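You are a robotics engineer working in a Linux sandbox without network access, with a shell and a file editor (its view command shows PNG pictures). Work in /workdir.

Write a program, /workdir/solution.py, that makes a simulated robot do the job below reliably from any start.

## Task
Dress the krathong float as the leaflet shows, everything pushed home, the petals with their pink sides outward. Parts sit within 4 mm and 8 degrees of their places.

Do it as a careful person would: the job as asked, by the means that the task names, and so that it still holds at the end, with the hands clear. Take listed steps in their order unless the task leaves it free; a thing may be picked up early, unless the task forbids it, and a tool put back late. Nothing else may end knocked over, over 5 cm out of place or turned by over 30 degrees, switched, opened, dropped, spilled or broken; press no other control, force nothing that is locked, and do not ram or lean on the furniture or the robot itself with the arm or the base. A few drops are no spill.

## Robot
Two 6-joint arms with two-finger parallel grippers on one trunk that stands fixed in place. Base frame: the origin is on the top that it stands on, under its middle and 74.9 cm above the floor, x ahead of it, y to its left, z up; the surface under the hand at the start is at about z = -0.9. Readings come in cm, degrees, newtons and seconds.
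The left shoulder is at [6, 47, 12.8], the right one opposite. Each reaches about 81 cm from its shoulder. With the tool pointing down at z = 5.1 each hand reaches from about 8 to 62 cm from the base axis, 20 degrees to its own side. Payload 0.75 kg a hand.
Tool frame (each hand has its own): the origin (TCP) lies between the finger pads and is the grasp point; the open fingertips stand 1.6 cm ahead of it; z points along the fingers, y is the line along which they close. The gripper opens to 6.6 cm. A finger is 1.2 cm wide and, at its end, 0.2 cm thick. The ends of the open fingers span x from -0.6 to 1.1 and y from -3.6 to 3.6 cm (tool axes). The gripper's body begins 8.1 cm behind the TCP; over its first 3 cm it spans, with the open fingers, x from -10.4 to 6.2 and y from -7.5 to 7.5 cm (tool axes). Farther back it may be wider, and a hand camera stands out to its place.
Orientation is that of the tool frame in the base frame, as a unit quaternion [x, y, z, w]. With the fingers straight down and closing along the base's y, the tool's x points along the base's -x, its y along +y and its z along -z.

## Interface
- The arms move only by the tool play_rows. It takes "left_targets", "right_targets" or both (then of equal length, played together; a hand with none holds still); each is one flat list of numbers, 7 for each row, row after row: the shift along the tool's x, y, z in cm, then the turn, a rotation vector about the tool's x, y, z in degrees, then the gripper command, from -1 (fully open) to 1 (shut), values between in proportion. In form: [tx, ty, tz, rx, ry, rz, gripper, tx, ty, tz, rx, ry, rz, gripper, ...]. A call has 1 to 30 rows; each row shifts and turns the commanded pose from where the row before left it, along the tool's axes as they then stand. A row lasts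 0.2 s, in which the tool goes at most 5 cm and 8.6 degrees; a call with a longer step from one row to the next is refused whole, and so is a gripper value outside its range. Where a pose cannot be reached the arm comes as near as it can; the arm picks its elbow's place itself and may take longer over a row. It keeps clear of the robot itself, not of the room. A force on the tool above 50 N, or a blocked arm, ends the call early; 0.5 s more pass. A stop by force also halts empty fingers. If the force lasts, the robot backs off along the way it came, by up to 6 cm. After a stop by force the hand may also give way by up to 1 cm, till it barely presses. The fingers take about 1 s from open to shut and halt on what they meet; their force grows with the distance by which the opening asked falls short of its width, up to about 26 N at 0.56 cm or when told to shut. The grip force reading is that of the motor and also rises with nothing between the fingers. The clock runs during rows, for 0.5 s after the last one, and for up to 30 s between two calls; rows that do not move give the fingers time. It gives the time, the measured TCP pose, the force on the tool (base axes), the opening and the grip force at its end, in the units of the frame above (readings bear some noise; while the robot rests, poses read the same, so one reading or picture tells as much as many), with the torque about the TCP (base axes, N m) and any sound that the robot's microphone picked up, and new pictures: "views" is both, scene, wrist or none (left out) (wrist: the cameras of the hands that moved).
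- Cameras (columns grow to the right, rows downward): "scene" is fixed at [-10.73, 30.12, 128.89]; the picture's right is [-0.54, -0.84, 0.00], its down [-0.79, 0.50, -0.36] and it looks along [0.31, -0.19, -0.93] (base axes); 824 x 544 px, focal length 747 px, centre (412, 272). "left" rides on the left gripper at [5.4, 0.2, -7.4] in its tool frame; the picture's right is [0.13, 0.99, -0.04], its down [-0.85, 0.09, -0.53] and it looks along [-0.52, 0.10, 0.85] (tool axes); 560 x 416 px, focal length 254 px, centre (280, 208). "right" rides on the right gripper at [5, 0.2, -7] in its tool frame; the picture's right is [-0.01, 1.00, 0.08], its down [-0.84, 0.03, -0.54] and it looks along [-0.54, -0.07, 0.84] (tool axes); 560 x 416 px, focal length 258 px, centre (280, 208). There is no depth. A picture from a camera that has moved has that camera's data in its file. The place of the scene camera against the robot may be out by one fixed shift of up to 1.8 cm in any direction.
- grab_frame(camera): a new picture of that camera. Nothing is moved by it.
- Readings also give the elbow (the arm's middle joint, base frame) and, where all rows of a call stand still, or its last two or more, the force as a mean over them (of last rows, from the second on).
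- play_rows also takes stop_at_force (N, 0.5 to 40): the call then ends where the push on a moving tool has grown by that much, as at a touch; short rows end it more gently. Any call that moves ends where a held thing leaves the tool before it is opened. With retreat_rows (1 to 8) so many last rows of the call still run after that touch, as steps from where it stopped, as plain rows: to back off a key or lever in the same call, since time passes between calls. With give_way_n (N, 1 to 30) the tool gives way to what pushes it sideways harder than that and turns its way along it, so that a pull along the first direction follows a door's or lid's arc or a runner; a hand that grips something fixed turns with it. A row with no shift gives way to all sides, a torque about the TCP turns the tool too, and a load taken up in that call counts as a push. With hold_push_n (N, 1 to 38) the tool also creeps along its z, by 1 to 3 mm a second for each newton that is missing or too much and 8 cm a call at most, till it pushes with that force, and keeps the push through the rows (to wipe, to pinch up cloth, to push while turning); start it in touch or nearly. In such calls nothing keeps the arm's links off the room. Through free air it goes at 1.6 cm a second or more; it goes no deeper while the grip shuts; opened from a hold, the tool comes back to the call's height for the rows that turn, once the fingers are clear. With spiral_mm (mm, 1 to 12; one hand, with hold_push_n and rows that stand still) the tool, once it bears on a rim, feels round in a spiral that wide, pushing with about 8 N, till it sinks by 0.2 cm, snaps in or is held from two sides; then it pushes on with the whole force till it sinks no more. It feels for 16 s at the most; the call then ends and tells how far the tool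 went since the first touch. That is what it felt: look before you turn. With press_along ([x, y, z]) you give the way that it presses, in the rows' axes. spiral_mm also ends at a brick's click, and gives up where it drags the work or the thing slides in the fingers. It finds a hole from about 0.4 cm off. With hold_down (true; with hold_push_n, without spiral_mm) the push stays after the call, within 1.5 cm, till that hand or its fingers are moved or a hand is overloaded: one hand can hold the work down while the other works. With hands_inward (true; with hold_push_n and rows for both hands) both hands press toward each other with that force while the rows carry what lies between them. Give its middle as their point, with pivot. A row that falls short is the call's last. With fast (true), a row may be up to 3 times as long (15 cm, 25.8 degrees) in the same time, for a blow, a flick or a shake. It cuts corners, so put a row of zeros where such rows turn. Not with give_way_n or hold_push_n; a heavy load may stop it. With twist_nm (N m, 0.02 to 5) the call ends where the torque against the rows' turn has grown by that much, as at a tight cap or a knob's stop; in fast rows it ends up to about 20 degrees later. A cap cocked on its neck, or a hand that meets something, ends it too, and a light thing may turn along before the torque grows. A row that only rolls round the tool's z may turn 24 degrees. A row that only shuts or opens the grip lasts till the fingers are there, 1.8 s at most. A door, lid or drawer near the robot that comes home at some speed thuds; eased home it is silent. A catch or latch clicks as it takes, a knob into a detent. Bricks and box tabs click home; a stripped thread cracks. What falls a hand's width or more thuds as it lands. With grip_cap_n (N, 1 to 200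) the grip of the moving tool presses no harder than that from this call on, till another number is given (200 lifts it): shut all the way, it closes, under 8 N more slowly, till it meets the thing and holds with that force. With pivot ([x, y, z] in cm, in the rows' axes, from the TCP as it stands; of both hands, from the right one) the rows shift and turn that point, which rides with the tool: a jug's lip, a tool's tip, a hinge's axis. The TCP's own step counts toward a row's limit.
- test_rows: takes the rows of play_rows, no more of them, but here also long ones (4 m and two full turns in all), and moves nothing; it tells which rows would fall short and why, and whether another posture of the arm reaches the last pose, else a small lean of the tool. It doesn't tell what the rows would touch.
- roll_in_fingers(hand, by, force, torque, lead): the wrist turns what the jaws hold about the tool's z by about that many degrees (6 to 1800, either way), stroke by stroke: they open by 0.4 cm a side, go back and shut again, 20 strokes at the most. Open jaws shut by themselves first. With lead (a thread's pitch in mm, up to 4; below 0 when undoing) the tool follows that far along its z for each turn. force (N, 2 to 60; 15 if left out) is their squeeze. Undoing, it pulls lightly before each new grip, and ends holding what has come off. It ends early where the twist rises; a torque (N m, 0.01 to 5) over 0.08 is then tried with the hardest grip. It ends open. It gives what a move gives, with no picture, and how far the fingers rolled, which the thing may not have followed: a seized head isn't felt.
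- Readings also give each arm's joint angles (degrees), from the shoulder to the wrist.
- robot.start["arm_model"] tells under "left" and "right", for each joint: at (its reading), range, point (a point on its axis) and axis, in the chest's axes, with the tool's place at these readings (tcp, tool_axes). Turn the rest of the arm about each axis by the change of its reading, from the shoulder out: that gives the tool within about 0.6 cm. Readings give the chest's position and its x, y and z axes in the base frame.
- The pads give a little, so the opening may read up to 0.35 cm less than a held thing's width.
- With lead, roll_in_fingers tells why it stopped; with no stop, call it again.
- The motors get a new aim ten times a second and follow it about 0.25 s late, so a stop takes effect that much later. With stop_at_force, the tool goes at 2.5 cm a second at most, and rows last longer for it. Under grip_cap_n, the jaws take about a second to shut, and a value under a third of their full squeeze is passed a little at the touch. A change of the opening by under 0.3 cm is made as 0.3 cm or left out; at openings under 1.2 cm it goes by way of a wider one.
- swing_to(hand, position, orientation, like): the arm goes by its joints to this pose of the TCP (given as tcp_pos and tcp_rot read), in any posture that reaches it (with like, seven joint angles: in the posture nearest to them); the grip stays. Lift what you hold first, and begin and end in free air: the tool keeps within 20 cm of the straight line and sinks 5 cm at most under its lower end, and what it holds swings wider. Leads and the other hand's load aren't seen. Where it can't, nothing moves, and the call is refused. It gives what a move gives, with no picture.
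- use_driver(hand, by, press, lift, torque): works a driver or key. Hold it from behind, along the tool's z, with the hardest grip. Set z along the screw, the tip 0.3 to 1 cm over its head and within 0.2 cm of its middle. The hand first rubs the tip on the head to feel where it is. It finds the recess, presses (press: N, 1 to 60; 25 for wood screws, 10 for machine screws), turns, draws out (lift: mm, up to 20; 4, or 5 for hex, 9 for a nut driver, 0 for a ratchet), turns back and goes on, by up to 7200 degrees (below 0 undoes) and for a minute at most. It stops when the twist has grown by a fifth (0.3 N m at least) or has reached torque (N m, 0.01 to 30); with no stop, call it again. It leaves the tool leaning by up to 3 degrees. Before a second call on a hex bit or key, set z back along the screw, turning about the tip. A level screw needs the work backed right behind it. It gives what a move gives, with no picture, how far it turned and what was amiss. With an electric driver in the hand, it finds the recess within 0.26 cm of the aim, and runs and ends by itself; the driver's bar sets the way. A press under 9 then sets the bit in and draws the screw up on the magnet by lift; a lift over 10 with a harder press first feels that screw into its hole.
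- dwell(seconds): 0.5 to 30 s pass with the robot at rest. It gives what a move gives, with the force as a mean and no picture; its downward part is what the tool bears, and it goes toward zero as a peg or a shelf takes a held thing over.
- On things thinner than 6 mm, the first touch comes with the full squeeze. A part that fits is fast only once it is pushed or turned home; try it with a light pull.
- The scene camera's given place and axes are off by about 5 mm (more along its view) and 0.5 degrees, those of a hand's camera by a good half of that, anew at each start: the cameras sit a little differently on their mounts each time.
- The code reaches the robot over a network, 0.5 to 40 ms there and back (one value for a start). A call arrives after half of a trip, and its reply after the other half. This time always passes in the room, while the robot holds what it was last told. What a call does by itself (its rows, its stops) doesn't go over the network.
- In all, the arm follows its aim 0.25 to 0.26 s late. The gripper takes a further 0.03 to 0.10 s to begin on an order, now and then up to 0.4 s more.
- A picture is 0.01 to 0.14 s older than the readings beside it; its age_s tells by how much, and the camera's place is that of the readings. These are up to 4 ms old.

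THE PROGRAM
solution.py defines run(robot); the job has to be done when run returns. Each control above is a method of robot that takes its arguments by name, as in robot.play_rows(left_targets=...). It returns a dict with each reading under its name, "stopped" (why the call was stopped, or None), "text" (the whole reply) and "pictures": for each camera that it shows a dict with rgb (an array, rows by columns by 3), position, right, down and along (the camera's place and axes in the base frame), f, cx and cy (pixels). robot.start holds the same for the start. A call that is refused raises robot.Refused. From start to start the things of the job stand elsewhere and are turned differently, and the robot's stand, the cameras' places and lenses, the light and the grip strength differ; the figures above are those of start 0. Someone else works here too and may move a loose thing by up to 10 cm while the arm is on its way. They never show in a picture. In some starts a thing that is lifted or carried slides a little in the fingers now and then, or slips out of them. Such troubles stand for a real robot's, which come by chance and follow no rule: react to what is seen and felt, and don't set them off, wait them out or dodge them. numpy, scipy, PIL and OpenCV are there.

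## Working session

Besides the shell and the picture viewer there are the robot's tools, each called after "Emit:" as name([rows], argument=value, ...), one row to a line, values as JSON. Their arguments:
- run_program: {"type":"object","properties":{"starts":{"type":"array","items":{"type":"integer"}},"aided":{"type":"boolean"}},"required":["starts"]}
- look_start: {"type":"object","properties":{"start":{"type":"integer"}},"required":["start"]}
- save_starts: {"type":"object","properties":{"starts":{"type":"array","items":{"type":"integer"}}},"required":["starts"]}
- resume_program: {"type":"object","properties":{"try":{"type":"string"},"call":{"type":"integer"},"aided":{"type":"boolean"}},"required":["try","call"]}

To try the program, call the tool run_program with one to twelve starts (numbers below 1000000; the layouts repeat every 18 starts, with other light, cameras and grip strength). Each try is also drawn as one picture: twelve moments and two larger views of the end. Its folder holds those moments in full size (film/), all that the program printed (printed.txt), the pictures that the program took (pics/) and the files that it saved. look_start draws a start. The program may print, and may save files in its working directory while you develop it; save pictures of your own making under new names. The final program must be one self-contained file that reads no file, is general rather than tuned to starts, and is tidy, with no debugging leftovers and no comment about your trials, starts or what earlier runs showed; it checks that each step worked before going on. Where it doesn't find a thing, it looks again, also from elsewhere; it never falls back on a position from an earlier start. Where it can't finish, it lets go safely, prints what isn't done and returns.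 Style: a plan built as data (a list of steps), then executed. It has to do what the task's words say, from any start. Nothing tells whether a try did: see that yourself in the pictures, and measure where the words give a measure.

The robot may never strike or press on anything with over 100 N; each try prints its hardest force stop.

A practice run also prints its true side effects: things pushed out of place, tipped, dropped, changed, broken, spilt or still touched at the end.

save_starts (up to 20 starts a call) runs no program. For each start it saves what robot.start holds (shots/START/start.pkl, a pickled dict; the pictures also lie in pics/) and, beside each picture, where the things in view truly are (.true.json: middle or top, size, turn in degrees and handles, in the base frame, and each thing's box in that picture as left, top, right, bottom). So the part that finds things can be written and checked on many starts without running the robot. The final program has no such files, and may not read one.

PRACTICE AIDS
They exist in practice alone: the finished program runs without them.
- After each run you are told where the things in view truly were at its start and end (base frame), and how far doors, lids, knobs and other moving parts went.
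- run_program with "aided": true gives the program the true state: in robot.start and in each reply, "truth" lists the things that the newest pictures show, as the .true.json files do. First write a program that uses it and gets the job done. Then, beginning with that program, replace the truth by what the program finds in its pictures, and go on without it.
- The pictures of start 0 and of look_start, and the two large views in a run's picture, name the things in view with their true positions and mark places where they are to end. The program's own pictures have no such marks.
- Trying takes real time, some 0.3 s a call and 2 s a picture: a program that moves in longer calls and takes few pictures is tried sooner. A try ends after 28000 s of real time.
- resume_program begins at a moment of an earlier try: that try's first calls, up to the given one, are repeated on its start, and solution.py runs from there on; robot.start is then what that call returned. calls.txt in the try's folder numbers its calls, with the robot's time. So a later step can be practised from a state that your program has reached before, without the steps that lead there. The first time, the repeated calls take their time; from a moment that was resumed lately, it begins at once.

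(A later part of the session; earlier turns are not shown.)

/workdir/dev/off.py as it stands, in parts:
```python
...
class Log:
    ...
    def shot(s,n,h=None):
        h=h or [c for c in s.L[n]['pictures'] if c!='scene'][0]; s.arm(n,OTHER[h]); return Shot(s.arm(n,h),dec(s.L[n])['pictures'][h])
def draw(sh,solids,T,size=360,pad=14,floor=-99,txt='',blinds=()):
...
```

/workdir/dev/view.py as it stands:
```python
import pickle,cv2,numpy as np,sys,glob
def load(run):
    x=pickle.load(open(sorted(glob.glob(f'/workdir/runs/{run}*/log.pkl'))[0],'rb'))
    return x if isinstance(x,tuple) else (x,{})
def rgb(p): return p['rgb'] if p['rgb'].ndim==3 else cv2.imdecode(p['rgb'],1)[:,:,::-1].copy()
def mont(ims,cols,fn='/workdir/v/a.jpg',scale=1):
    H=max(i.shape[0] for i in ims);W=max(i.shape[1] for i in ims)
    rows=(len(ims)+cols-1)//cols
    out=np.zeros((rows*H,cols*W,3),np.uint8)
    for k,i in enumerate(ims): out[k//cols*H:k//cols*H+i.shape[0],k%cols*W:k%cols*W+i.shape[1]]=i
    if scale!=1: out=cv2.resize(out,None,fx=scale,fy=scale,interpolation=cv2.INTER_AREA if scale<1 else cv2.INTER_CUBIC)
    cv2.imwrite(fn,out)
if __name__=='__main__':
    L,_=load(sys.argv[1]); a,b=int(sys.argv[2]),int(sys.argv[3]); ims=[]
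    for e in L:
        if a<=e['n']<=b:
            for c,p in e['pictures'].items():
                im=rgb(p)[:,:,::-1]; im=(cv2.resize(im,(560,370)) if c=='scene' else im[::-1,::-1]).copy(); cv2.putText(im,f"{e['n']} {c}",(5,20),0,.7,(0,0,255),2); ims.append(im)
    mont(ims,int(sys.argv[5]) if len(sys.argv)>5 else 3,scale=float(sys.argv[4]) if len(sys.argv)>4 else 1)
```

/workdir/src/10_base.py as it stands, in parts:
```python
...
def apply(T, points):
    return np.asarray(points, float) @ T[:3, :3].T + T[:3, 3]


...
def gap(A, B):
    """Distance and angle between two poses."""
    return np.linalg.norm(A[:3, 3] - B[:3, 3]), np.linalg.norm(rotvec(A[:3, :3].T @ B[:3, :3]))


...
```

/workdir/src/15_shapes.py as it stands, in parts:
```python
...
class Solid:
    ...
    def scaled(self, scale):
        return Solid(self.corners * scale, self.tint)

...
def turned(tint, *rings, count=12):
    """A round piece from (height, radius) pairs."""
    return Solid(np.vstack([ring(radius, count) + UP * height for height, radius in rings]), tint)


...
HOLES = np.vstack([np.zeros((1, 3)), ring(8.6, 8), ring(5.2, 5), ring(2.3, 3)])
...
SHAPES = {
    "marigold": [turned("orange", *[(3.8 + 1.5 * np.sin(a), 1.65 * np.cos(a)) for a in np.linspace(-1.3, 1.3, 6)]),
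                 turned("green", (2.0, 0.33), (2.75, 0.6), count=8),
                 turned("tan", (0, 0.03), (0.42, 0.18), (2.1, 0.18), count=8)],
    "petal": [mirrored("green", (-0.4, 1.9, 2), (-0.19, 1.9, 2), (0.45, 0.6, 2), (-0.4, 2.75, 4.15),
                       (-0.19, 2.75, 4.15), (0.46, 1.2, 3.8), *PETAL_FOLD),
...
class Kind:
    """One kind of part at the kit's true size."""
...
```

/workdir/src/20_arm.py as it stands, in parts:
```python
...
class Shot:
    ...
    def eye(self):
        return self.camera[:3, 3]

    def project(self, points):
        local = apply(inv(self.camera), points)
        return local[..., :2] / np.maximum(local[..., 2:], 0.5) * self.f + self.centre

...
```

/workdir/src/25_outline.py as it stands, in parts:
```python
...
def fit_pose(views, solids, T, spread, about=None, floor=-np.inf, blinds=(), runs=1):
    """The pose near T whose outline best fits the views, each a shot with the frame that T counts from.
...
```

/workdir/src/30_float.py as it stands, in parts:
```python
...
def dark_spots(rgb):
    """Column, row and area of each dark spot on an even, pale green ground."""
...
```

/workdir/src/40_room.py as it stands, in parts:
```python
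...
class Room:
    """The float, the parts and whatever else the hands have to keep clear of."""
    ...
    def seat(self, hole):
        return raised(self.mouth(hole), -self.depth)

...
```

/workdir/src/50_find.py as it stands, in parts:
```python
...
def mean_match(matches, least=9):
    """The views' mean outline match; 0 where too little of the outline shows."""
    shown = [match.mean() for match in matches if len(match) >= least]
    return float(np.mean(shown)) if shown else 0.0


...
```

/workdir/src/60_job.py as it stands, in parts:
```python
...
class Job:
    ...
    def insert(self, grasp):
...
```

```bash
cd /workdir && grep -E "STOP|TROUBLE" runs/014_start1/trace.txt | cut -c1-250 | head; python - <<'E'
import sys; sys.path.insert(0,'dev')
from view import *
L,_=load('014_start1')
for n in range(76,85):
    e=L[n]; print(n,e['call'],e['right_tcp_pos'],e['right_joint angles'],e['right_elbow'],e['right_contact_force'])
print(L[82]['text'][-900:])
E
```

```text
82 276 STOP stopped in row 29 (right hand): the force on the tool passed its limit at 50 N (the readings are from after the stop); the commanded pose is now the measured one
83 277 TROUBLE the right hand was stopped
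166 554 STOP stopped in row 30 (right hand): the arm was blocked (upper arm on something outside); the commanded pose is now the measured one
167 554 TROUBLE the right hand was stopped
249 833 STOP stopped in row 30 (right hand): the force on the tool passed its limit at 50 N (the readings are from after the stop); the commanded pose is now the measured one
250 834 TROUBLE the right hand was stopped
76 play_rows [29.18, -43.66, 26.49] [-0.3, -22.7, 0.0, 106.3, 10.1, 97.9, -73.4] [-0.1, -47.01, 42.78] [-5.7, 1.6, -5.6]
77 play_rows [28.76, -53.29, 26.51] [-30.0, -17.6, 0.0, 103.7, 17.9, 104.3, -114.1] [2.99, -45.31, 43.2] [-4.0, 4.2, -5.0]
78 play_rows [28.77, -53.33, 26.51] [-30.1, -17.6, 0.0, 103.7, 17.9, 104.3, -114.3] [3.1, -45.3, 43.22] [-4.9, 4.2, -5.0]
79 play_rows [16.57, -48.16, 28.08] [-37.4, -49.1, 0.0, 118.9, 17.0, 110.1, -83.8] [-8.9, -35.59, 36.9] [5.7, -1.6, 3.9]
80 play_rows [16.56, -48.16, 28.07] [-37.4, -49.1, 0.0, 119.0, 17.0, 110.1, -83.8] [-8.9, -35.59, 36.9] [4.9, -1.9, 4.1]
81 play_rows [14.59, -42.97, 28.23] [22.1, -49.1, 0.0, 117.1, 1.6, 110.8, -12.5] [-11.41, -54.11, 36.88] [-0.4, -2.0, -4.3]
82 play_rows [13.1, -39.25, 29.65] [70.2, -48.4, 0.0, 114.8, -12.5, 111.2, 52.2] [-0.2, -64.4, 37.2] [1.7, 0.3, 1.2]
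83 swing_to [13.08, -39.26, 29.63] [70.3, -48.4, 0.0, 114.8, -12.5, 111.2, 52.1] [-0.2, -64.4, 37.2] [-0.4, 3.3, 4.1]
84 swing_to [13.08, -39.26, 29.63] [70.3, -48.4, 0.0, 114.8, -12.5, 111.2, 52.1] [-0.2, -64.4, 37.2] [0.1, 3.6, 4.1]
left_grasp_force: 0.1
left_joint angles: [55.2, -33.3, 0.0, 111.1, 1.0, 85.1, 4.5]
left_elbow: [-0.61, 56.39, 41.11]
right_tcp_pos: [13.1, -39.25, 29.65]
right_tcp_rot: [-0.115, 0.988, -0.029, 0.099]
right_contact_force: [1.7, 0.3, 1.2]
right_wrist_torque: [0.07, -0.06, -0.04]
right_grip_width: 6.6
right_grasp_force: 0.1
right_joint angles: [70.2, -48.4, 0.0, 114.8, -12.5, 111.2, 52.2]
right_elbow: [-0.2, -64.4, 37.2]
right joints allow a turn about the tool's z of: [120.0, -220.0]
the right upper arm leant on something, up to 40 N
chest position: [-0.01, -0.0, 12.79]
chest axes: [[1.0, 0.0002, 0.0], [-0.0002, 1.0, -0.0002], [0.0, 0.0002, 1.0]]
hardest press of base, trunk or arm so far: 40 N
stops so far: 1, the hardest at 50 N
stopped in row 29 (right hand): the force on the tool passed its limit at 50 N (the readings are from after the stop); the commanded pose is now the measured one
```

View /workdir/runs/014_start1/film.png

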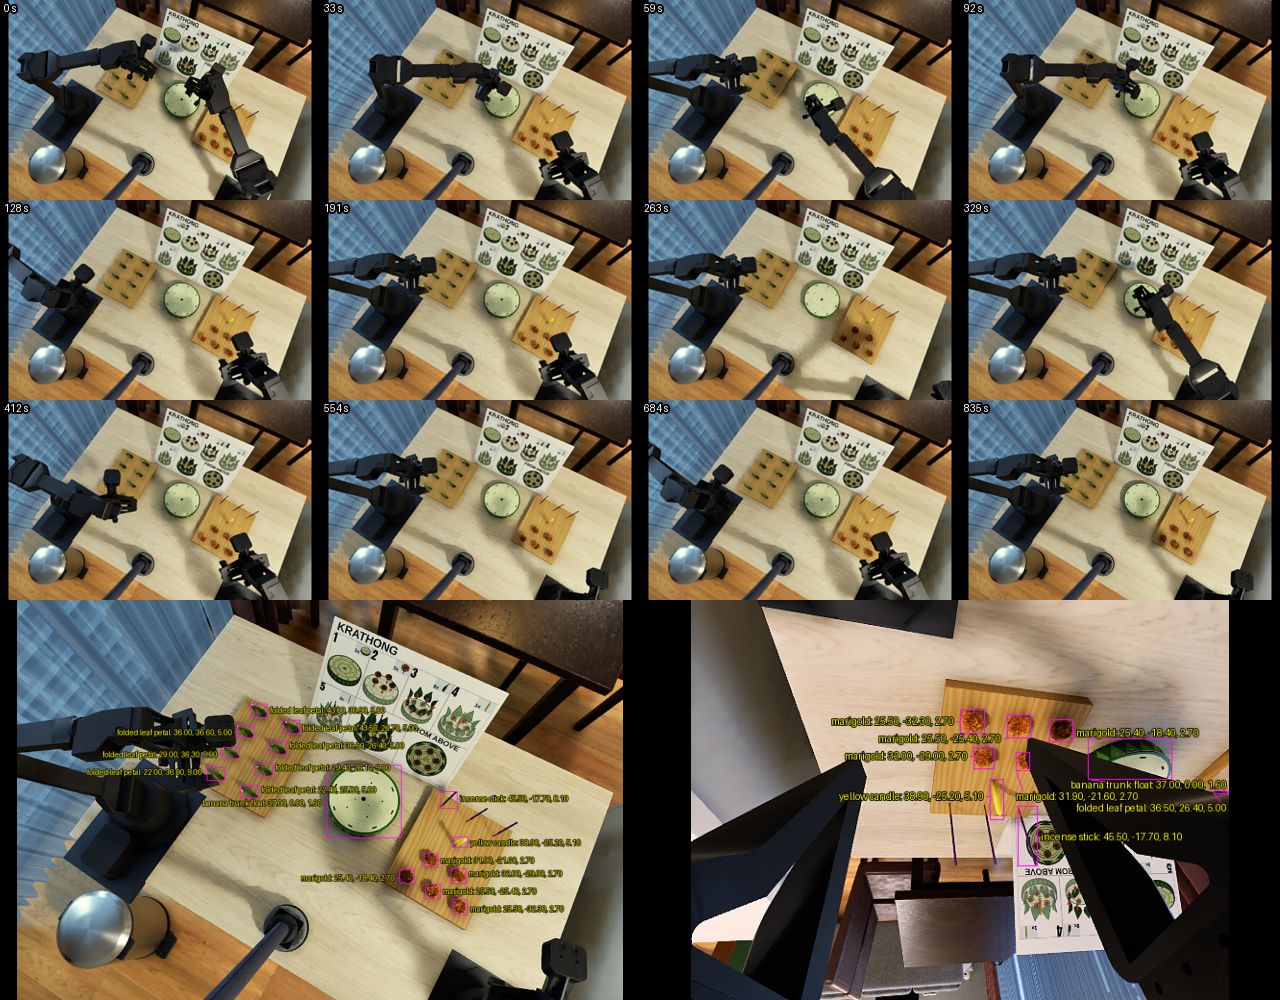

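```bash
cd /workdir && grep -E "STOP|TROUBLE|stage|leaflet|station|cal " runs/014_start2/trace.txt | cut -c1-330 | head -24; python - <<'E'
import sys; sys.path.insert(0,'dev')
from view import *
L,_=load('014_start2')
for n in range(356,363):
    e=L[n]; print(n,e['call'],e['left_tcp_pos'],e['left_tcp_rot'],e['left_joint angles'],e['left_elbow'],e['left_contact_force'])
print(L[361]['text'][-500:])
print(L[0]['arm_model']['left'])
E
```

```text
42 102 cal [34.54 -2.74  3.19] -3.08 94.55 0.13 16 [0.8, 1.8]
53 138 leaflet 1358 [-0.86 -0.04  0.5 ] -20.33 18.43 [ 46.2   23.43  -0.59  62.48  24.25  27.41  48.4  -20.27  -0.59  64.68 -19.45  27.41]
64 190 STEP choose_stations
64 190 station left 2.34 [19.54 -2.74  8.41]
64 190 station right 2.28 [19.54 -2.74  8.41]
112 310 cal [34.56 -2.62  3.27] -3.04 94.42 0.22 35 [1.4, 2.1]
112 310 TROUBLE there is no way to set every marigold
141 411 STEP choose_stations
141 411 stage marigold 10.7 [('r', None, 10, 4.4, 25), ('r', None, 11, 4.4, 25), ('r', None, 12, 4.4, 25), ('r', None, 9, 4.4, 25), ('r', None, 13, 4.4, 25)]
141 411 stage petal 26.22 [('l', None, 5, 5.1, 35), ('r', 5, 7, 7.5, 25), ('l', None, 6, 7.5, 40), ('r', 6, 8, 7.5, 20), ('l', None, 6, 7.5, 40), ('l', None, 5, 5.1, 35), ('l', None, 1, 5.1, 35), ('l', None, 2, 5.1, 35), ('l', None, 3, 5.1, 35), ('l', None, 4, 7.5, 25)]
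141 411 stage candle 1.63 [('r', None, 0, 8.1, 20)]
141 411 stage incense 4.85 [('r', None, 14, 11.6, 30), ('r', None, 15, 11.6, 30), ('r', None, 16, 11.6, 30)]
362 714 TROUBLE the left hand was stopped
396 825 STEP choose_stations
396 825 stage marigold 0.0 []
396 825 stage petal 25.82 [('l', None, 5, 5.1, 35), ('r', 5, 7, 7.5, 25), ('l', None, 5, 5.1, 35), ('l', None, 6, 7.5, 40), ('r', 6, 8, 7.5, 21), ('l', None, 1, 5.1, 35), ('l', None, 2, 5.1, 35), ('l', None, 6, 7.5, 40), ('l', None, 3, 5.1, 35), ('l', None, 4, 7.5, 25)]
396 825 stage candle 1.63 [('r', None, 0, 8.1, 20)]
396 825 stage incense 4.85 [('r', None, 14, 11.6, 30), ('r', None, 15, 11.6, 30), ('r', None, 16, 11.6, 30)]
403 843 TROUBLE the left hand was stopped
356 play_rows [20.34, 34.92, 13.74] [0.623, 0.751, -0.147, 0.162] [15.5, -41.6, 0.0, 145.8, 25.1, 67.2, -71.9] [-8.9, 51.11, 39.18] [6.5, -3.4, 0.3]
357 play_rows [16.97, 36.73, 13.82] [0.651, 0.704, -0.196, 0.207] [-3.4, -50.0, 0.0, 151.7, 33.7, 79.9, -95.5] [-13.1, 45.91, 36.69] [5.9, -3.2, 1.2]
358 play_rows [16.5, 36.68, 10.67] [0.645, 0.705, -0.205, 0.21] [-5.0, -48.0, 0.0, 157.7, 35.5, 74.9, -100.9] [-12.29, 45.39, 37.3] [-3.6, 0.2, 5.6]
359 play_rows [16.51, 36.67, 10.62] [0.645, 0.706, -0.206, 0.21] [-5.0, -48.0, 0.0, 157.8, 35.6, 74.7, -100.9] [-12.19, 45.4, 37.31] [-3.6, 1.7, 5.4]
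360 play_rows [17.02, 32.72, 5.67] [0.637, 0.715, -0.192, 0.216] [18.8, -38.2, 0.0, 164.5, 43.2, 46.8, -93.1] [-7.1, 51.51, 40.08] [-1.5, 3.6, 6.3]
361 play_rows [17.1, 32.65, 5.5] [0.636, 0.716, -0.192, 0.215] [19.2, -37.5, 0.0, 164.5, 43.6, 46.1, -93.1] [-6.79, 51.39, 40.21] [-1.4, 2.8, 5.6]
362 swing_to [17.07, 32.62, 5.45] [0.636, 0.716, -0.192, 0.214] [19.4, -37.3, 0.0, 164.5, 43.5, 45.9, -93.1] [-6.71, 51.5, 40.31] [-4.0, 2.6, 3.2]
ody; short by 0.3 cm and 0.0 degrees)
right_tcp_pos: [34.7, -9.25, 12.27]
right_tcp_rot: [-0.56, 0.802, 0.129, 0.163]
right_contact_force: [4.7, 6.3, -2.9]
right_wrist_torque: [0.15, -0.09, -0.05]
right_grip_width: 4.18
right_grasp_force: 0.0
right_joint angles: [48.7, 11.5, 0.0, 99.0, 13.2, 48.2, -28.2]
right_elbow: [13.8, -38.1, 41.01]
left joints allow a turn about the tool's z of: [10.0, 0.0]
chest position: [0.01, -0.01, 12.83]
chest axes: [[1.0, 0.0, 0.0], [0.0, 1.0, 0.0], [0.0, 0.0, 1.0]]
{'at': [50.08, 6.87, 0.0, 81.1, 0.02, 92.75, 50.06], 'range': [[-175.0, 175.0], [-104.0, 70.0], [0.0, 0.0], [2.0, 178.0], [-175.0, 175.0], [-105.0, 126.0], [-175.0, 175.0]], 'point': [[6.0, 47.0, -4.8], [6.0, 47.0, 0.0], [6.0, 47.0, 0.0], [12.1, 39.71, 29.08], [24.92, 24.39, 29.79], [31.33, 16.72, 30.14], [31.25, 16.82, 19.67]], 'axis': [[0.0, 0.0, -1.0], [0.767, 0.6417, 0.0], [0.0, 0.0, 0.0], [0.767, 0.6417, 0.0], [-0.6413, 0.7665, -0.0356], [0.767, 0.6417, -0.0003], [0.0082, -0.0093, 0.9999]], 'slides': [False, False, False, False, False, False, False], 'tcp': [31.18, 16.91, 10.17], 'tool_axes': [[-1.0, -0.0004, 0.0074], [-0.0003, 1.0, 0.0093], [-0.0074, 0.0093, -0.9999]]}
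```

View /workdir/runs/014_start2/film.png

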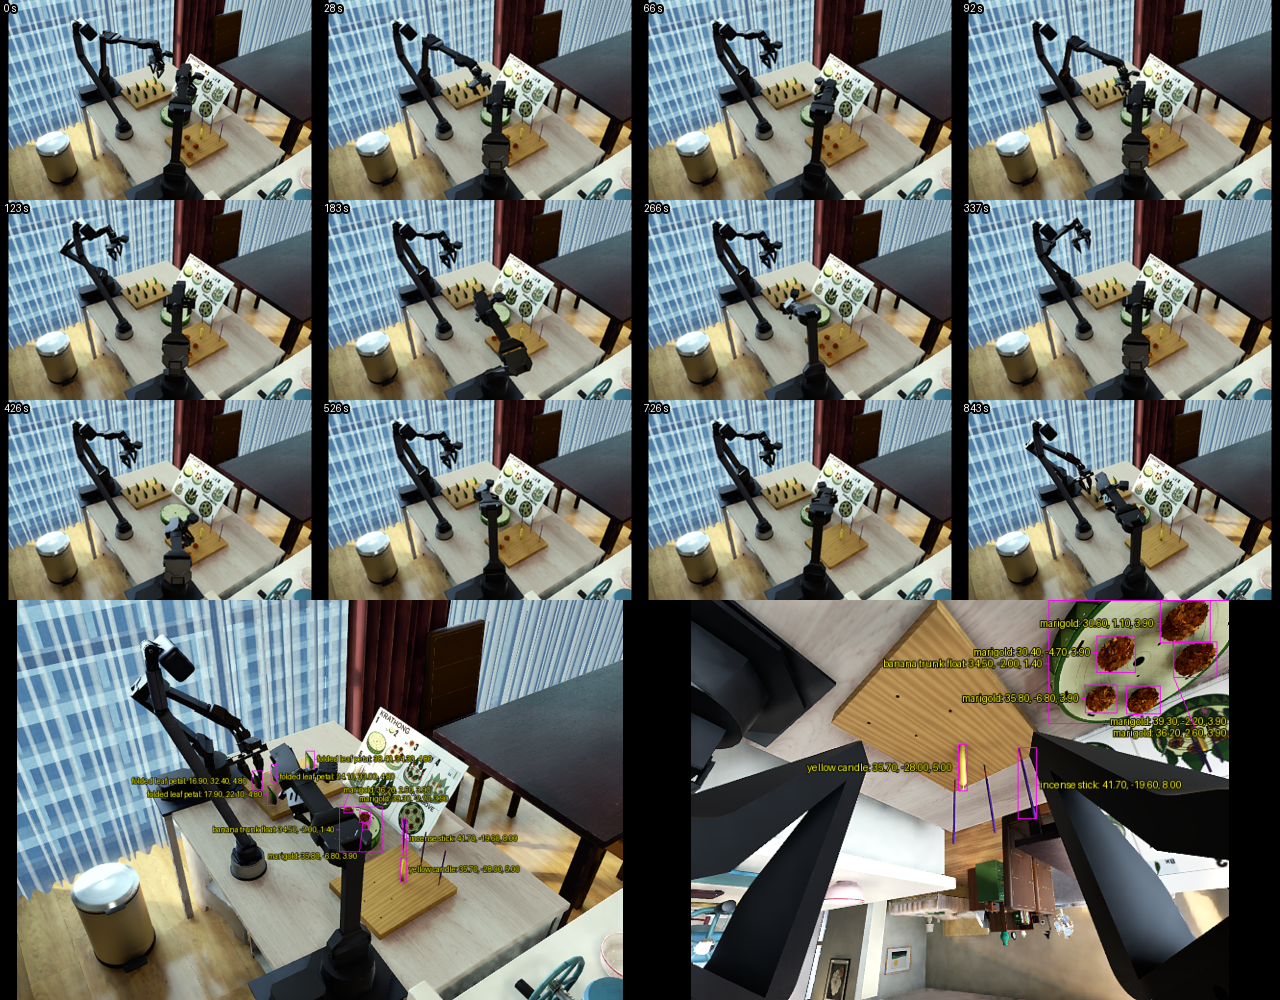

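```bash
cd /workdir && for s in 0 2; do grep -E " part " runs/014_start$s/trace.txt | cut -c1-130; done; grep -E "^(53|64) .*stand" runs/014_start2/trace.txt | awk '{s=$0; gsub(/\[ */,"[",s); split(s,a,"] "); split(a[2],b," "); if (b[3]>0.35 && $4!="petal") print s }' | cut -c1-100; cat dev/c2.py
```

```text
151 506 part marigold None [ 0.39 -0.02  0.06] [-0.07  0.15  0.  ] 0.38 65
188 554 part marigold 10 [-0.06  0.01  0.38] [-1.37 -4.81 -0.  ] 0.63 69
192 564 part marigold None [0.18 0.18 0.04] [ 0.06 -0.19  0.  ] 0.43 65
233 611 part marigold 13 [ 0.05 -0.02  0.35] [3.65 1.99 0.  ] 0.57 69
236 616 part marigold None [0.2  0.02 0.05] [-0.03 -0.   -0.  ] 0.41 65
276 658 part marigold 11 [0.03 0.07 0.51] [-5.61  0.09 -0.  ] 0.59 72
279 666 part marigold None [-0.18 -0.01  0.09] [-0.03 -0.06 -0.  ] 0.41 66
319 710 part marigold 12 [0.04 0.   0.34] [-1.41  3.81 -0.  ] 0.53 70
322 718 part marigold None [-0.4   0.17  0.01] [0.02 0.33 0.  ] 0.38 65
359 760 part marigold 9 [-0.   -0.05  0.24] [ 2.98 -1.36 -0.  ] 0.6 69
365 776 part petal None [-0.13  0.01  0.03] [ 0.5  -0.46 -0.15] 0.52 163
406 841 part petal 7 [-0.03 -0.02  0.16] [1.31 0.91 1.62] 0.58 127
410 856 part petal None [ 0.08 -0.1  -0.06] [ 0.14 -0.09 -2.77] 0.48 126
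454 916 part petal 6 [0.03 0.03 0.2 ] [ 0.92  0.11 -0.8 ] 0.4 128
459 928 part petal None [ 0.08 -0.01  0.01] [ 0.33 -0.97 -0.58] 0.59 164
509 987 part petal 5 [0.06 0.01 0.27] [ 3.47  0.62 -0.89] 0.59 155
513 1000 part petal 6 [-0.06  0.15  0.03] [ 0.19 -0.28 -0.66] 0.47 112
572 1075 part petal 8 [ 0.04 -0.01 -0.67] [-4.2  -0.63 -2.47] 0.58 105
577 1089 part petal None [ 0.04 -0.03 -0.03] [-0.02 -0.48 -1.98] 0.52 134
623 1154 part petal 6 [ 0.08 -0.05  0.3 ] [ 1.07  1.15 -1.11] 0.37 136
627 1166 part petal None [0.13 0.11 0.03] [-0.4  -0.73 -0.24] 0.59 155
669 1220 part petal 1 [0.04 0.02 0.38] [-3.45  0.55 -0.39] 0.5 169
673 1231 part petal None [ 0.15 -0.1   0.03] [-0.44 -0.21 -0.84] 0.65 146
709 1277 part petal 2 [0.06 0.03 0.29] [-2.79  0.31  1.06] 0.64 161
712 1285 part petal None [ 0.31 -0.36  0.05] [-0.94 -1.09  0.94] 0.65 165
752 1334 part petal 3 [ 0.06 -0.05  0.18] [-2.13  0.09  1.13] 0.6 169
755 1341 part petal None [ 0.29 -0.42 -0.  ] [ 0.12  0.09 -3.11] 0.55 118
796 1388 part petal 4 [ 0.05 -0.03  0.06] [ 0.39  0.39 -1.78] 0.54 109
799 1397 part candle None [-0.61 -0.08  0.1 ] [-0.61  0.02 -0.  ] 0.52 77
860 1472 part candle 0 [ 0.07 -0.01  0.45] [-0.05 -0.49  0.  ] 0.55 75
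864 1479 part incense None [-0.78 -0.47 -0.06] [-0.08 -1.25  0.  ] 0.73 134
941 1566 part incense 14 [ 0.02 -0.02 -0.13] [-0.03 -0.87  0.  ] 0.73 137
945 1573 part incense None [-0.66 -0.45 -0.03] [-0.56 -0.75  0.  ] 0.72 137
1023 1658 part incense 15 [-0.05 -0.04 -0.  ] [-0.99  2.42  0.  ] 0.64 142
1027 1665 part incense None [-0.53 -0.36 -0.01] [ 0.7   0.25 -0.  ] 0.71 136
1077 1721 part incense 16 [-0.01  0.05 -0.11] [-0.73 -2.67  0.  ] 0.66 141
145 427 part marigold None [-0.29 -0.12  0.  ] [-0.06  0.03 -0.  ] 0.44 61
187 487 part marigold 10 [-0.09  0.01  0.64] [-2.17 -6.29  0.  ] 0.61 64
190 496 part marigold None [-0.2  -0.28  0.02] [ 0.1  -0.06  0.  ] 0.45 60
224 538 part marigold 11 [-0.    0.09  0.43] [-3.26  2.76  0.  ] 0.55 64
227 546 part marigold None [-0.23 -0.5  -0.02] [-0.21 -0.17 -0.  ] 0.44 61
267 592 part marigold 12 [0.06 0.03 0.43] [-4.24  3.09  0.  ] 0.6 64
270 599 part marigold None [-0.4  -0.72  0.05] [0.14 0.11 0.  ] 0.38 61
316 650 part marigold 9 [-0.01 -0.07  0.41] [ 3.72  0.04 -0.  ] 0.53 64
319 659 part marigold None [-0.47 -0.73  0.  ] [0.32 0.24 0.  ] 0.42 61
353 697 part marigold 13 [ 0.01 -0.02  0.28] [ 3.29  1.11 -0.  ] 0.55 63
359 710 part petal None [-0.03  0.12  0.06] [0.08 0.87 2.64] 0.51 131
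400 839 part petal None [-0.    0.1   0.01] [-0.08  0.33  2.21] 0.5 131
53 138 stand marigold [39.09 23.3   0.17] -0.0 0.75 0.36 [22, 23, 22, 23]
64 190 stand marigold [28.83 -24.29  -0.02] 0.0 0.71 0.64 [22, 23, 24, 26]
64 190 stand marigold [22.42 -28.58   0.02] -0.0 0.71 0.58 [24, 26, 27, 27]
64 190 stand marigold [29.34 -32.03   0.  ] -0.0 0.7 0.59 [25, 25, 24, 23]
64 190 stand marigold [22.91 -35.69   0.17] 0.0 0.7 0.54 [27, 28, 26, 24]
64 190 stand marigold [22.09 -21.53   0.11] 0.0 0.7 0.6 [12, 23, 26, 29]
64 190 stand marigold [49.95 -12.83  -0.46] -0.0 0.49 0.43 [8, 10, 9, 0]
64 190 stand candle [36.04 -27.97   0.04] 0.0 0.59 0.44 [29, 28, 29, 31]
64 190 stand candle [48.93  3.5  -0.26] -0.0 0.42 0.36 [18, 18, 0, 24]
64 190 stand incense [43.76 -34.66  -0.09] -0.01 0.68 0.75 [60, 54, 52, 55]
64 190 stand incense [43.32 -27.05  -0.02] -0.0 0.63 0.71 [58, 55, 54, 58]
64 190 stand incense [42.69 -19.59  -0.05] 0.01 0.48 0.67 [54, 52, 53, 55]
import sys; __name__='x'
exec(open('/workdir/dev/fake.py').read())
T=[]; trace=lambda *a:T.append(a); rng=np.random.default_rng(1)
for n in range(int(sys.argv[1]),18,2):
    r=FakeRobot(n); arms=list(r.arms.values()); top=r.room.top; out=[]
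    for k in range(int(sys.argv[2])):
        while True:
            a=rng.uniform(0,7); d=rng.uniform(5,10)*np.array([np.cos(a),np.sin(a),0])*(k>0); r.room.top=pose(d)@top
            if distances([(r.room.fixtures[f],np.eye(4)) for f in('left','right','ahead')],apply(r.room.top,r.room.float.corners)).min()>.5 or not k: break
        T.clear(); t0=time.time()
        try: Planner(r.room,arms).plan(); res='%d/%d'%(T[1][2],len(T[1][3]))
        except Trouble as e: res='FAIL '+str(e)[-6:]
        out.append('(%d,%d) %s'%(*d[:2],res))
    print(n,top[:2,3],' '.join(out),round(time.time()-t0),flush=True)
```

```bash
cd /workdir && cat > dev/kept.py <<'E'
"""python dev/kept.py RUN tag[:step] [first last]"""
exec(open('/workdir/dev/off.py').read())
lg=Log(sys.argv[1]); tag,_,step=sys.argv[2].partition(':'); a,b=(int(x) for x in sys.argv[3:5]) if len(sys.argv)>4 else (0,1e9); ims=[]
N=dict(orange='marigold',green='petal',yellow='candle',purple='incense')
for t,shots,tint,T,floor in lg.ex['kept']:
    for n,h in shots:
        st=lg.L[n]['state']
        if (t==tag or tag=='all') and a<=n<=b and (not step or st['step']==step):
            ims.append(draw(lg.shot(n,h),Kind(N[tint],st['s']).solids,T,size=260,floor=floor,txt=f'{n} {t} {h}'))
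mont(ims[:35],7)
E
python dev/kept.py 014_start0 part:release
```

```text
(no output)
```

View /workdir/v/a.jpg

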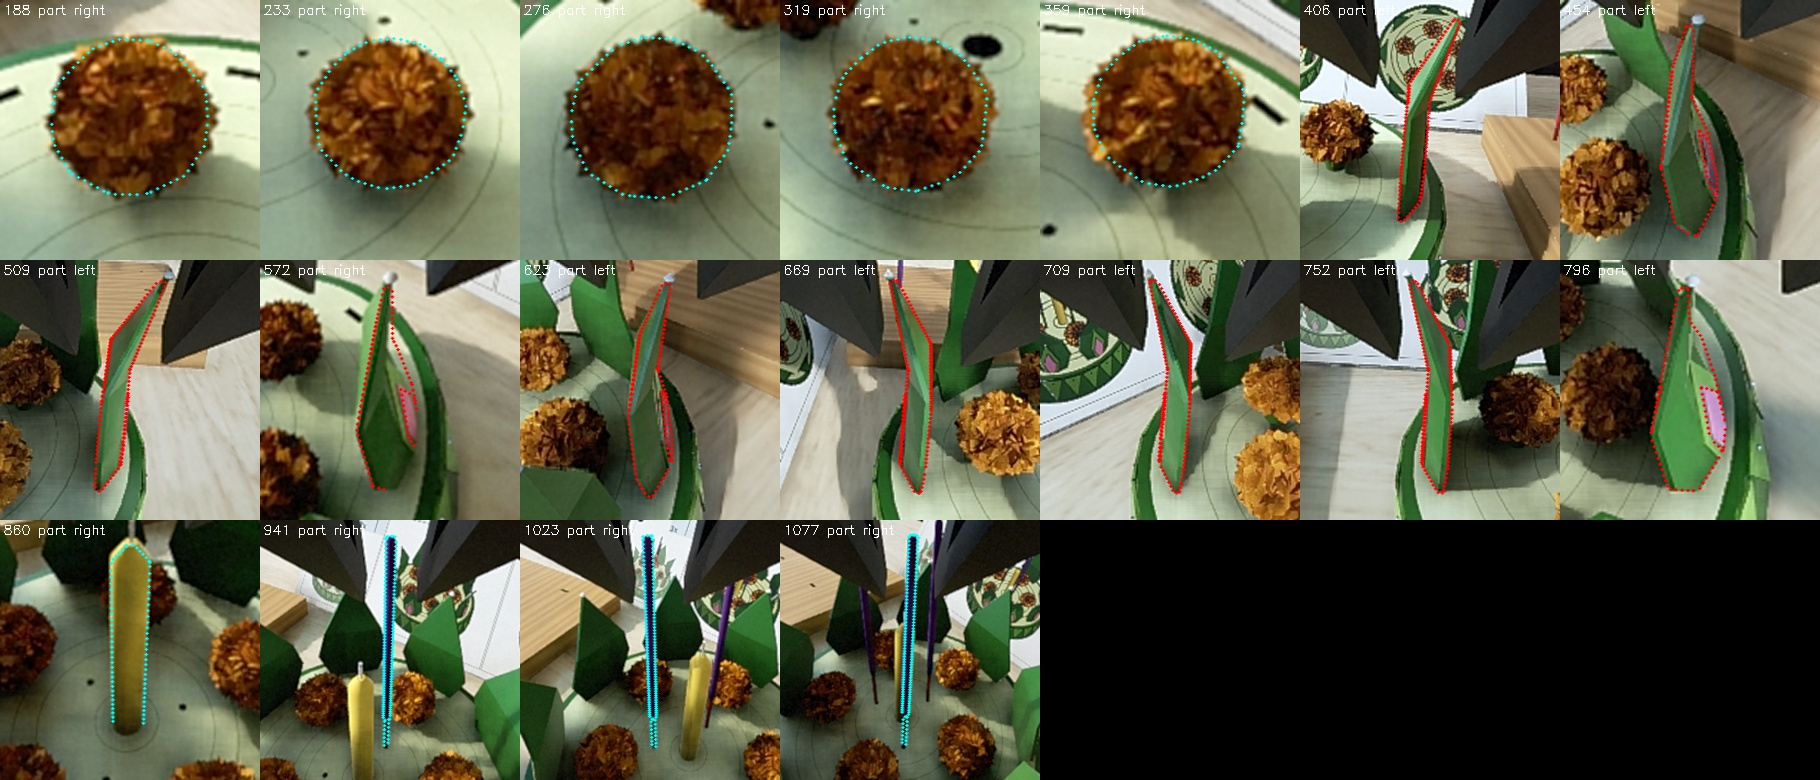

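```bash
cd /workdir && cat > dev/d2.py <<'E'
exec(open('/workdir/dev/off.py').read())
def mari(r,h,z): return [turned("orange", *[(z + h * np.sin(a), r * np.cos(a)) for a in np.linspace(-1.3, 1.3, 6)])]+SHAPES['marigold'][1:]
def cand(r): return [turned("yellow", (0, 0.52), (0.18, r), (9.3, r), (9.95, 0.15))]
lgs=[Log(r) for r in('014_start0','014_start2')]
for tint,name,sol in [('orange',p,mari(*p)) for p in [(1.65,1.5,3.8),(1.72,1.5,3.8),(1.78,1.5,3.8),(1.84,1.5,3.8),(1.78,1.6,3.8),(1.78,1.4,3.8),(1.78,1.5,3.95)]]+[('yellow',r,cand(r)) for r in(.61,.64,.67)]:
    R={}
    for lg in lgs:
        for t,shots,ti,T,floor in lg.ex['kept']:
            if ti!=tint or t=='hover': continue
            st=lg.L[shots[0][0]]['state']; S=[s.scaled(st['s']) for s in sol]; sh=[lg.shot(n,h) for n,h in shots]
            room=Room(st['top'],st['s'])
            if st['step']=='release': T=min((room.seat(h) for h in range(17)),key=lambda X:gap(X,T)[0]); sp=[.05,.05,.3,.03,.03,1e-4]
            elif t=='part': sp=[.45,.45,.05,.01,.01,1e-4]
            else: sp=[.2,.2,.2,.03,.03,1e-4]
            F,m=fit_pose([(s,np.eye(4)) for s in sh],S,T,np.array(sp),floor=floor)
            R.setdefault((t,st['step']=='release'),[]).append((mean_match(m),F[2,3]-T[2,3]))
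    print(name,{k:(np.mean(v,0),np.std(v,0)[1].round(2)) for k,v in R.items()},flush=True)
E
python dev/d2.py 2>&1 | sed 's/array//g; s/np.float64//g'
```

```text
(1.65, 1.5, 3.8) {('part', False): (([0.42, 0.03]), (0.04)), ('gauge', False): (([ 0.48, -0.  ]), (0.02)), ('part', True): (([0.58, 0.41]), (0.12))}
(1.72, 1.5, 3.8) {('part', False): (([0.48, 0.04]), (0.03)), ('gauge', False): (([ 0.5 , -0.02]), (0.02)), ('part', True): (([0.63, 0.27]), (0.11))}
(1.78, 1.5, 3.8) {('part', False): (([0.5 , 0.02]), (0.03)), ('gauge', False): (([ 0.49, -0.03]), (0.04)), ('part', True): (([0.64, 0.11]), (0.09))}
(1.84, 1.5, 3.8) {('part', False): (([ 0.5 , -0.02]), (0.03)), ('gauge', False): (([ 0.48, -0.02]), (0.03)), ('part', True): (([ 0.65, -0.05]), (0.08))}
(1.78, 1.6, 3.8) {('part', False): (([0.5, 0. ]), (0.02)), ('gauge', False): (([ 0.45, -0.08]), (0.04)), ('part', True): (([0.64, 0.01]), (0.11))}
(1.78, 1.4, 3.8) {('part', False): (([0.49, 0.04]), (0.04)), ('gauge', False): (([ 0.49, -0.01]), (0.05)), ('part', True): (([0.65, 0.22]), (0.09))}
(1.78, 1.5, 3.95) {('part', False): (([ 0.51, -0.  ]), (0.02)), ('gauge', False): (([ 0.5 , -0.13]), (0.03)), ('part', True): (([ 0.64, -0.03]), (0.09))}
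0.61 {('part', False): (([0.56, 0.07]), (0.0)), ('gauge', False): (([0.49, 0.  ]), (0.0)), ('part', True): (([0.55, 0.54]), (0.0))}
0.64 {('part', False): (([0.6, 0. ]), (0.0)), ('gauge', False): (([0.48, 0.02]), (0.0)), ('part', True): (([0.56, 0.39]), (0.0))}
0.67 {('part', False): (([ 0.59, -0.04]), (0.0)), ('gauge', False): (([0.44, 0.02]), (0.0)), ('part', True): (([0.56, 0.2 ]), (0.0))}
```

```bash
cd /workdir && grep -E " grip | gauge |SUNK|MISS| hover " runs/014_start0/trace.txt | grep -v STEP | cut -c1-150 | sed -n '1,4p;21,28p;56,90p'; grep -h NOTE runs/01[34]_start*/trace.txt | cut -d' ' -f4- | sed 's/[0-9.-]\+/N/g' | sort | uniq -c | sort -rn | head -20 | cut -c1-220
```

```text
155 511 grip 2.95
168 532 gauge marigold [ 1.65 -0.02  4.24] [-0.19 -0.01  0.05] [-0.46  0.26 -1.46] [0.52 0.47] 2.92
172 540 hover [-0.01  0.01 -0.  ] [0.59 0.47] 2.92
185 549 SUNK marigold 10 0 2.0
369 781 grip 0.76
386 813 gauge petal [3.4  0.01 3.97] [-0.11 -0.03  0.  ] [-0.47 -0.35 -0.37] [0.48 0.61] 0.76
391 827 hover [ 0.02  0.01 -0.03] [0.51 0.62] 0.76
403 836 SUNK petal 7 0 1.82
414 861 grip 0.79
426 881 gauge petal [ 3.02 -1.78  6.91] [-0.1   0.35  0.06] [-3.07 -0.27  1.02] [0.49 0.66] 0.76
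431 894 hover [ 0.03  0.03 -0.06] [0.43 0.65] 0.76
451 911 SUNK petal 6 0 1.73
793 1384 SUNK petal 4 0 1.84
805 1403 grip 1.08
820 1430 gauge candle [ 4.42 -0.07  7.39] [ 0.25 -0.1   0.11] [ 0.66 -0.97 -0.65] [0.45 0.53] 1.08
825 1439 hover [ 0.   -0.08  0.05] [0.47 0.53] 1.08
857 1467 SUNK candle 0 0 1.91
868 1484 grip 0.36
881 1502 gauge incense [ 5.92  0.02 10.55] [0.03 0.01 0.03] [-0.4  -0.15 -0.49] [0.49 0.69] 0.36
886 1511 hover [-0.01 -0.04 -0.07] [0.6  0.69] 0.36
903 1525 MISS incense 14 0 0.36
912 1536 gauge incense [ 5.81  0.02 10.6 ] [-0.11  0.02  0.08] [-0.22 -0.68 -0.23] [0.5  0.68] 0.36
917 1544 hover [-0.01 -0.04 -0.06] [0.57 0.68] 0.36
938 1561 SUNK incense 14 1 2.02
949 1578 grip 0.36
962 1595 gauge incense [ 5.88  0.02 10.32] [-0.1   0.04 -0.24] [ 0.03 -0.2   0.54] [0.48 0.68] 0.36
967 1604 hover [-0.03  0.02 -0.04] [0.45 0.68] 0.36
993 1625 MISS incense 15 0 0.1
1001 1635 gauge incense [ 5.85 -0.   10.36] [-0.02 -0.03  0.06] [ 0.49 -0.22  0.31] [0.49 0.68] 0.36
1006 1643 hover [-0.02 -0.03 -0.08] [0.46 0.68] 0.36
1020 1653 SUNK incense 15 1 1.97
1031 1670 grip 0.32
1044 1687 gauge incense [ 6.04  0.02 10.43] [ 0.01 -0.02 -0.21] [ 0.1  -0.06  0.07] [0.51 0.68] 0.36
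1049 1696 hover [ 0.09 -0.06  0.09] [0.43 0.69] 0.36
1074 1717 SUNK incense 16 0 2.01
    193 hardest press of base, trunk or arm so far: N N
    169 stops so far: N, the hardest at N N
     14 the right upper arm leant on something, up to N N
      2 stopped in row N (right hand): the force on the tool passed its limit at N N (the readings are from after the stop); the commanded pose is now the measured one
      2 left hand out of reach, approached as far as the arm can: row N (row N: the arm would meet the robot's body; short by N cm and N degrees)
      1 stopped in row N (right hand): the arm was blocked (upper arm on something outside); the commanded pose is now the measured one
```

```bash
cd /workdir && awk '$1>=886 && $1<=938' runs/014_start0/trace.txt | cut -c1-150
```

```text
886 1511 hover [-0.01 -0.04 -0.07] [0.6  0.69] 0.36
887 1512 creep -0.62 [ 0.14 -0.04  1.91] [1.9 2.4 3.5] 0.36
888 1512 creep -0.52 [0.02 0.05 1.52] [1.7 2.  2.7] 0.36
889 1513 creep -0.59 [ 0.01 -0.    1.15] [0.9 0.6 4.3] 0.36
890 1514 creep -0.4 [ 0.01 -0.    0.81] [0.8 1.6 3.9] 0.36
891 1514 creep -0.46 [-0.05 -0.08  0.24] [1.4 1.2 3.5] 0.36
894 1518 creep -0.61 [0.05 0.04 1.79] [ 5.8 11.4  2.1] 0.36
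895 1519 creep -0.48 [0.09 0.02 1.46] [ 5.6 11.5  2.9] 0.36
896 1519 creep -0.56 [ 0.12 -0.06  0.91] [ 5.3 11.6  2.4] 0.36
897 1520 creep -0.56 [-0.03  0.09  0.57] [ 5.3 11.3  0.6] 0.36
898 1521 creep -0.22 [0.03 0.02 0.35] [ 4.2 10.7  2. ] 0.36
899 1522 creep -0.35 [ 0.03 -0.03 -0.06] [ 6.1 11.4  1.5] 0.36
900 1522 creep -0.35 [ 0.06 -0.05 -0.3 ] [4.6 9.8 1.5] 0.36
901 1523 creep -0.35 [ 0.08 -0.05 -0.28] [3.  6.5 1.8] 0.36
902 1524 creep -0.35 [ 0.1   0.05 -0.36] [4.1 6.2 2.9] 0.36
903 1525 creep 0.6 [-0.05 -0.08 -0.04] [ 1.3 -0.3 -2.7] 0.36
903 1525 MISS incense 14 0 0.36
904 1525 creep 0.65 [-0.08 -0.19  0.23] [-0.5 -2.1 -3.6] 0.36
905 1526 creep 0.65 [-0.18 -0.04  0.83] [-0.2 -2.2 -5.3] 0.36
906 1527 creep 0.65 [-0.18 -0.03  1.13] [ 1.3 -0.1 -5.1] 0.36
907 1527 creep 0.65 [-0.06 -0.04  1.83] [-0.1 -1.4 -5.4] 0.36
912 1536 gauge incense [ 5.81  0.02 10.6 ] [-0.11  0.02  0.08] [-0.22 -0.68 -0.23] [0.5  0.68] 0.36
917 1544 hover [-0.01 -0.04 -0.06] [0.57 0.68] 0.36
918 1545 creep -0.58 [0.02 0.03 1.86] [1.3 3.9 3.8] 0.36
919 1546 creep -0.5 [0.06 0.04 1.57] [-1.6 -3.9  0.5] 0.36
920 1546 creep -0.61 [-0.04 -0.02  1.03] [0.8 1.4 2.9] 0.36
921 1547 creep -0.34 [0.03 0.07 0.74] [1.5 1.  4.2] 0.36
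922 1548 creep -0.39 [-0.01 -0.08  0.26] [1.5 2.2 4.2] 0.36
925 1551 creep -0.62 [0.07 0.01 2.03] [2.  1.6 3.8] 0.36
926 1552 creep -0.56 [ 0.04 -0.02  1.65] [1.3 1.6 4.2] 0.36
927 1553 creep -0.43 [-0.05 -0.06  1.16] [0.9 2.5 2.9] 0.36
928 1553 creep -0.4 [-0.04 -0.06  0.81] [0.7 1.2 4. ] 0.36
929 1554 creep -0.46 [0.02 0.05 0.3 ] [1.8 1.1 4. ] 0.36
930 1555 creep -0.35 [ 0.05  0.01 -0.09] [0.9 0.7 3.5] 0.36
931 1556 creep -0.35 [ 0.06  0.02 -0.42] [1.3 1.4 4.3] 0.36
932 1556 creep -0.35 [ 0.07 -0.02 -0.78] [1.2 2.1 4.2] 0.36
933 1557 creep -0.5 [-0.03  0.01 -1.21] [1.6 0.8 3.7] 0.36
934 1558 creep -0.5 [-0.02  0.   -1.71] [0.9 1.  4.1] 0.36
935 1558 creep -0.5 [-0.03 -0.05 -2.01] [-1.5 -4.2  3.6] 0.36
936 1559 creep -0.5 [ 0.11  0.34 -2.02] [ 1.5  4.3 13.8] 0.36
937 1560 creep -0.5 [ 0.25  0.37 -2.02] [ 2.6  5.9 16.8] 0.36
938 1561 creep 1.04 [-0.11 -0.31  0.01] [ 0.4 -2.   4. ] 0.36
938 1561 SUNK incense 14 1 2.02
938 1561 STEP release
```

```bash
cd /workdir && cat > dev/d3.py <<'E'
exec(open('/workdir/dev/off.py').read())
lg=Log(sys.argv[1]); ims=[]
for n in map(int,sys.argv[2:]):
    sh=lg.shot(n); st=lg.L[n]['state']; room=Room(st['top'],st['s'])
    px=sh.project(apply(room.top,HOLES*room.scale)); c=px[0].round(); r=70; k=4
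    im=cv2.resize(cv2.getRectSubPix(sh.rgb,(2*r+1,2*r+1),tuple(map(float,c))),None,fx=k,fy=k,interpolation=cv2.INTER_CUBIC)[:,:,::-1].copy()
    for p in px: cv2.circle(im,tuple(((p-c+r+.5)*k).astype(int).tolist()),16,(0,0,255),1)
    for p in dark_spots(sh.rgb)[:,:2]: cv2.circle(im,tuple(((p-c+r+.5)*k).astype(int).tolist()),22,(255,0,0),1)
    ims.append(im[::-1,::-1])
mont(ims,3)
E
python dev/d3.py 014_start0 825 886 917 967 1006 1049; grep register runs/014_start0/trace.txt | tail -12 | cut -c1-150
```

```text
623 1154 register [0] [ 0 14] [-0.16 -0.14 -0.01  0.    0.    0.  ] 0.0
654 1206 register [ 0  1 16] [ 0  1 14 16] [-0.1   0.03  0.31 -0.02 -0.04  0.47] 0.25
669 1220 register [16] [ 0 14 16] [-0.12 -0.49  0.04 -0.    0.    0.  ] 0.01
694 1264 register [ 0 16  2] [ 0  2 14 16] [-0.23 -0.25 -0.01  0.05 -0.06 -0.16] 0.33
709 1277 register [15  0] [ 0 14 15 16] [ 0.45 -0.53 -0.18  0.02  0.01 -0.43] 0.16
737 1320 register [ 0  3 14] [ 0  3 14] [ 0.17 -0.2  -0.02  0.07 -0.02 -0.19] 0.32
774 1368 register [15 16] [ 0 14 15 16] [ 0.46 -0.44  0.05 -0.    0.   -0.12] 0.02
796 1388 register [15  0] [ 0 14 15 16] [ 0.64 -0.51  0.    0.    0.    0.04] 0.04
825 1439 register [14 15] [14 15] [ 0.35  0.    0.11  0.    0.   -0.11] 0.05
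860 1472 register [16 14 15] [14 15 16] [ 0.47 -0.07  0.08  0.01 -0.01 -0.19] 0.08
941 1566 register [15] [15] [ 0.77 -0.19  0.01  0.    0.   -0.02] 0.0
1023 1658 register [16] [16] [ 0.51 -0.2   0.01 -0.    0.    0.02] 0.0
```

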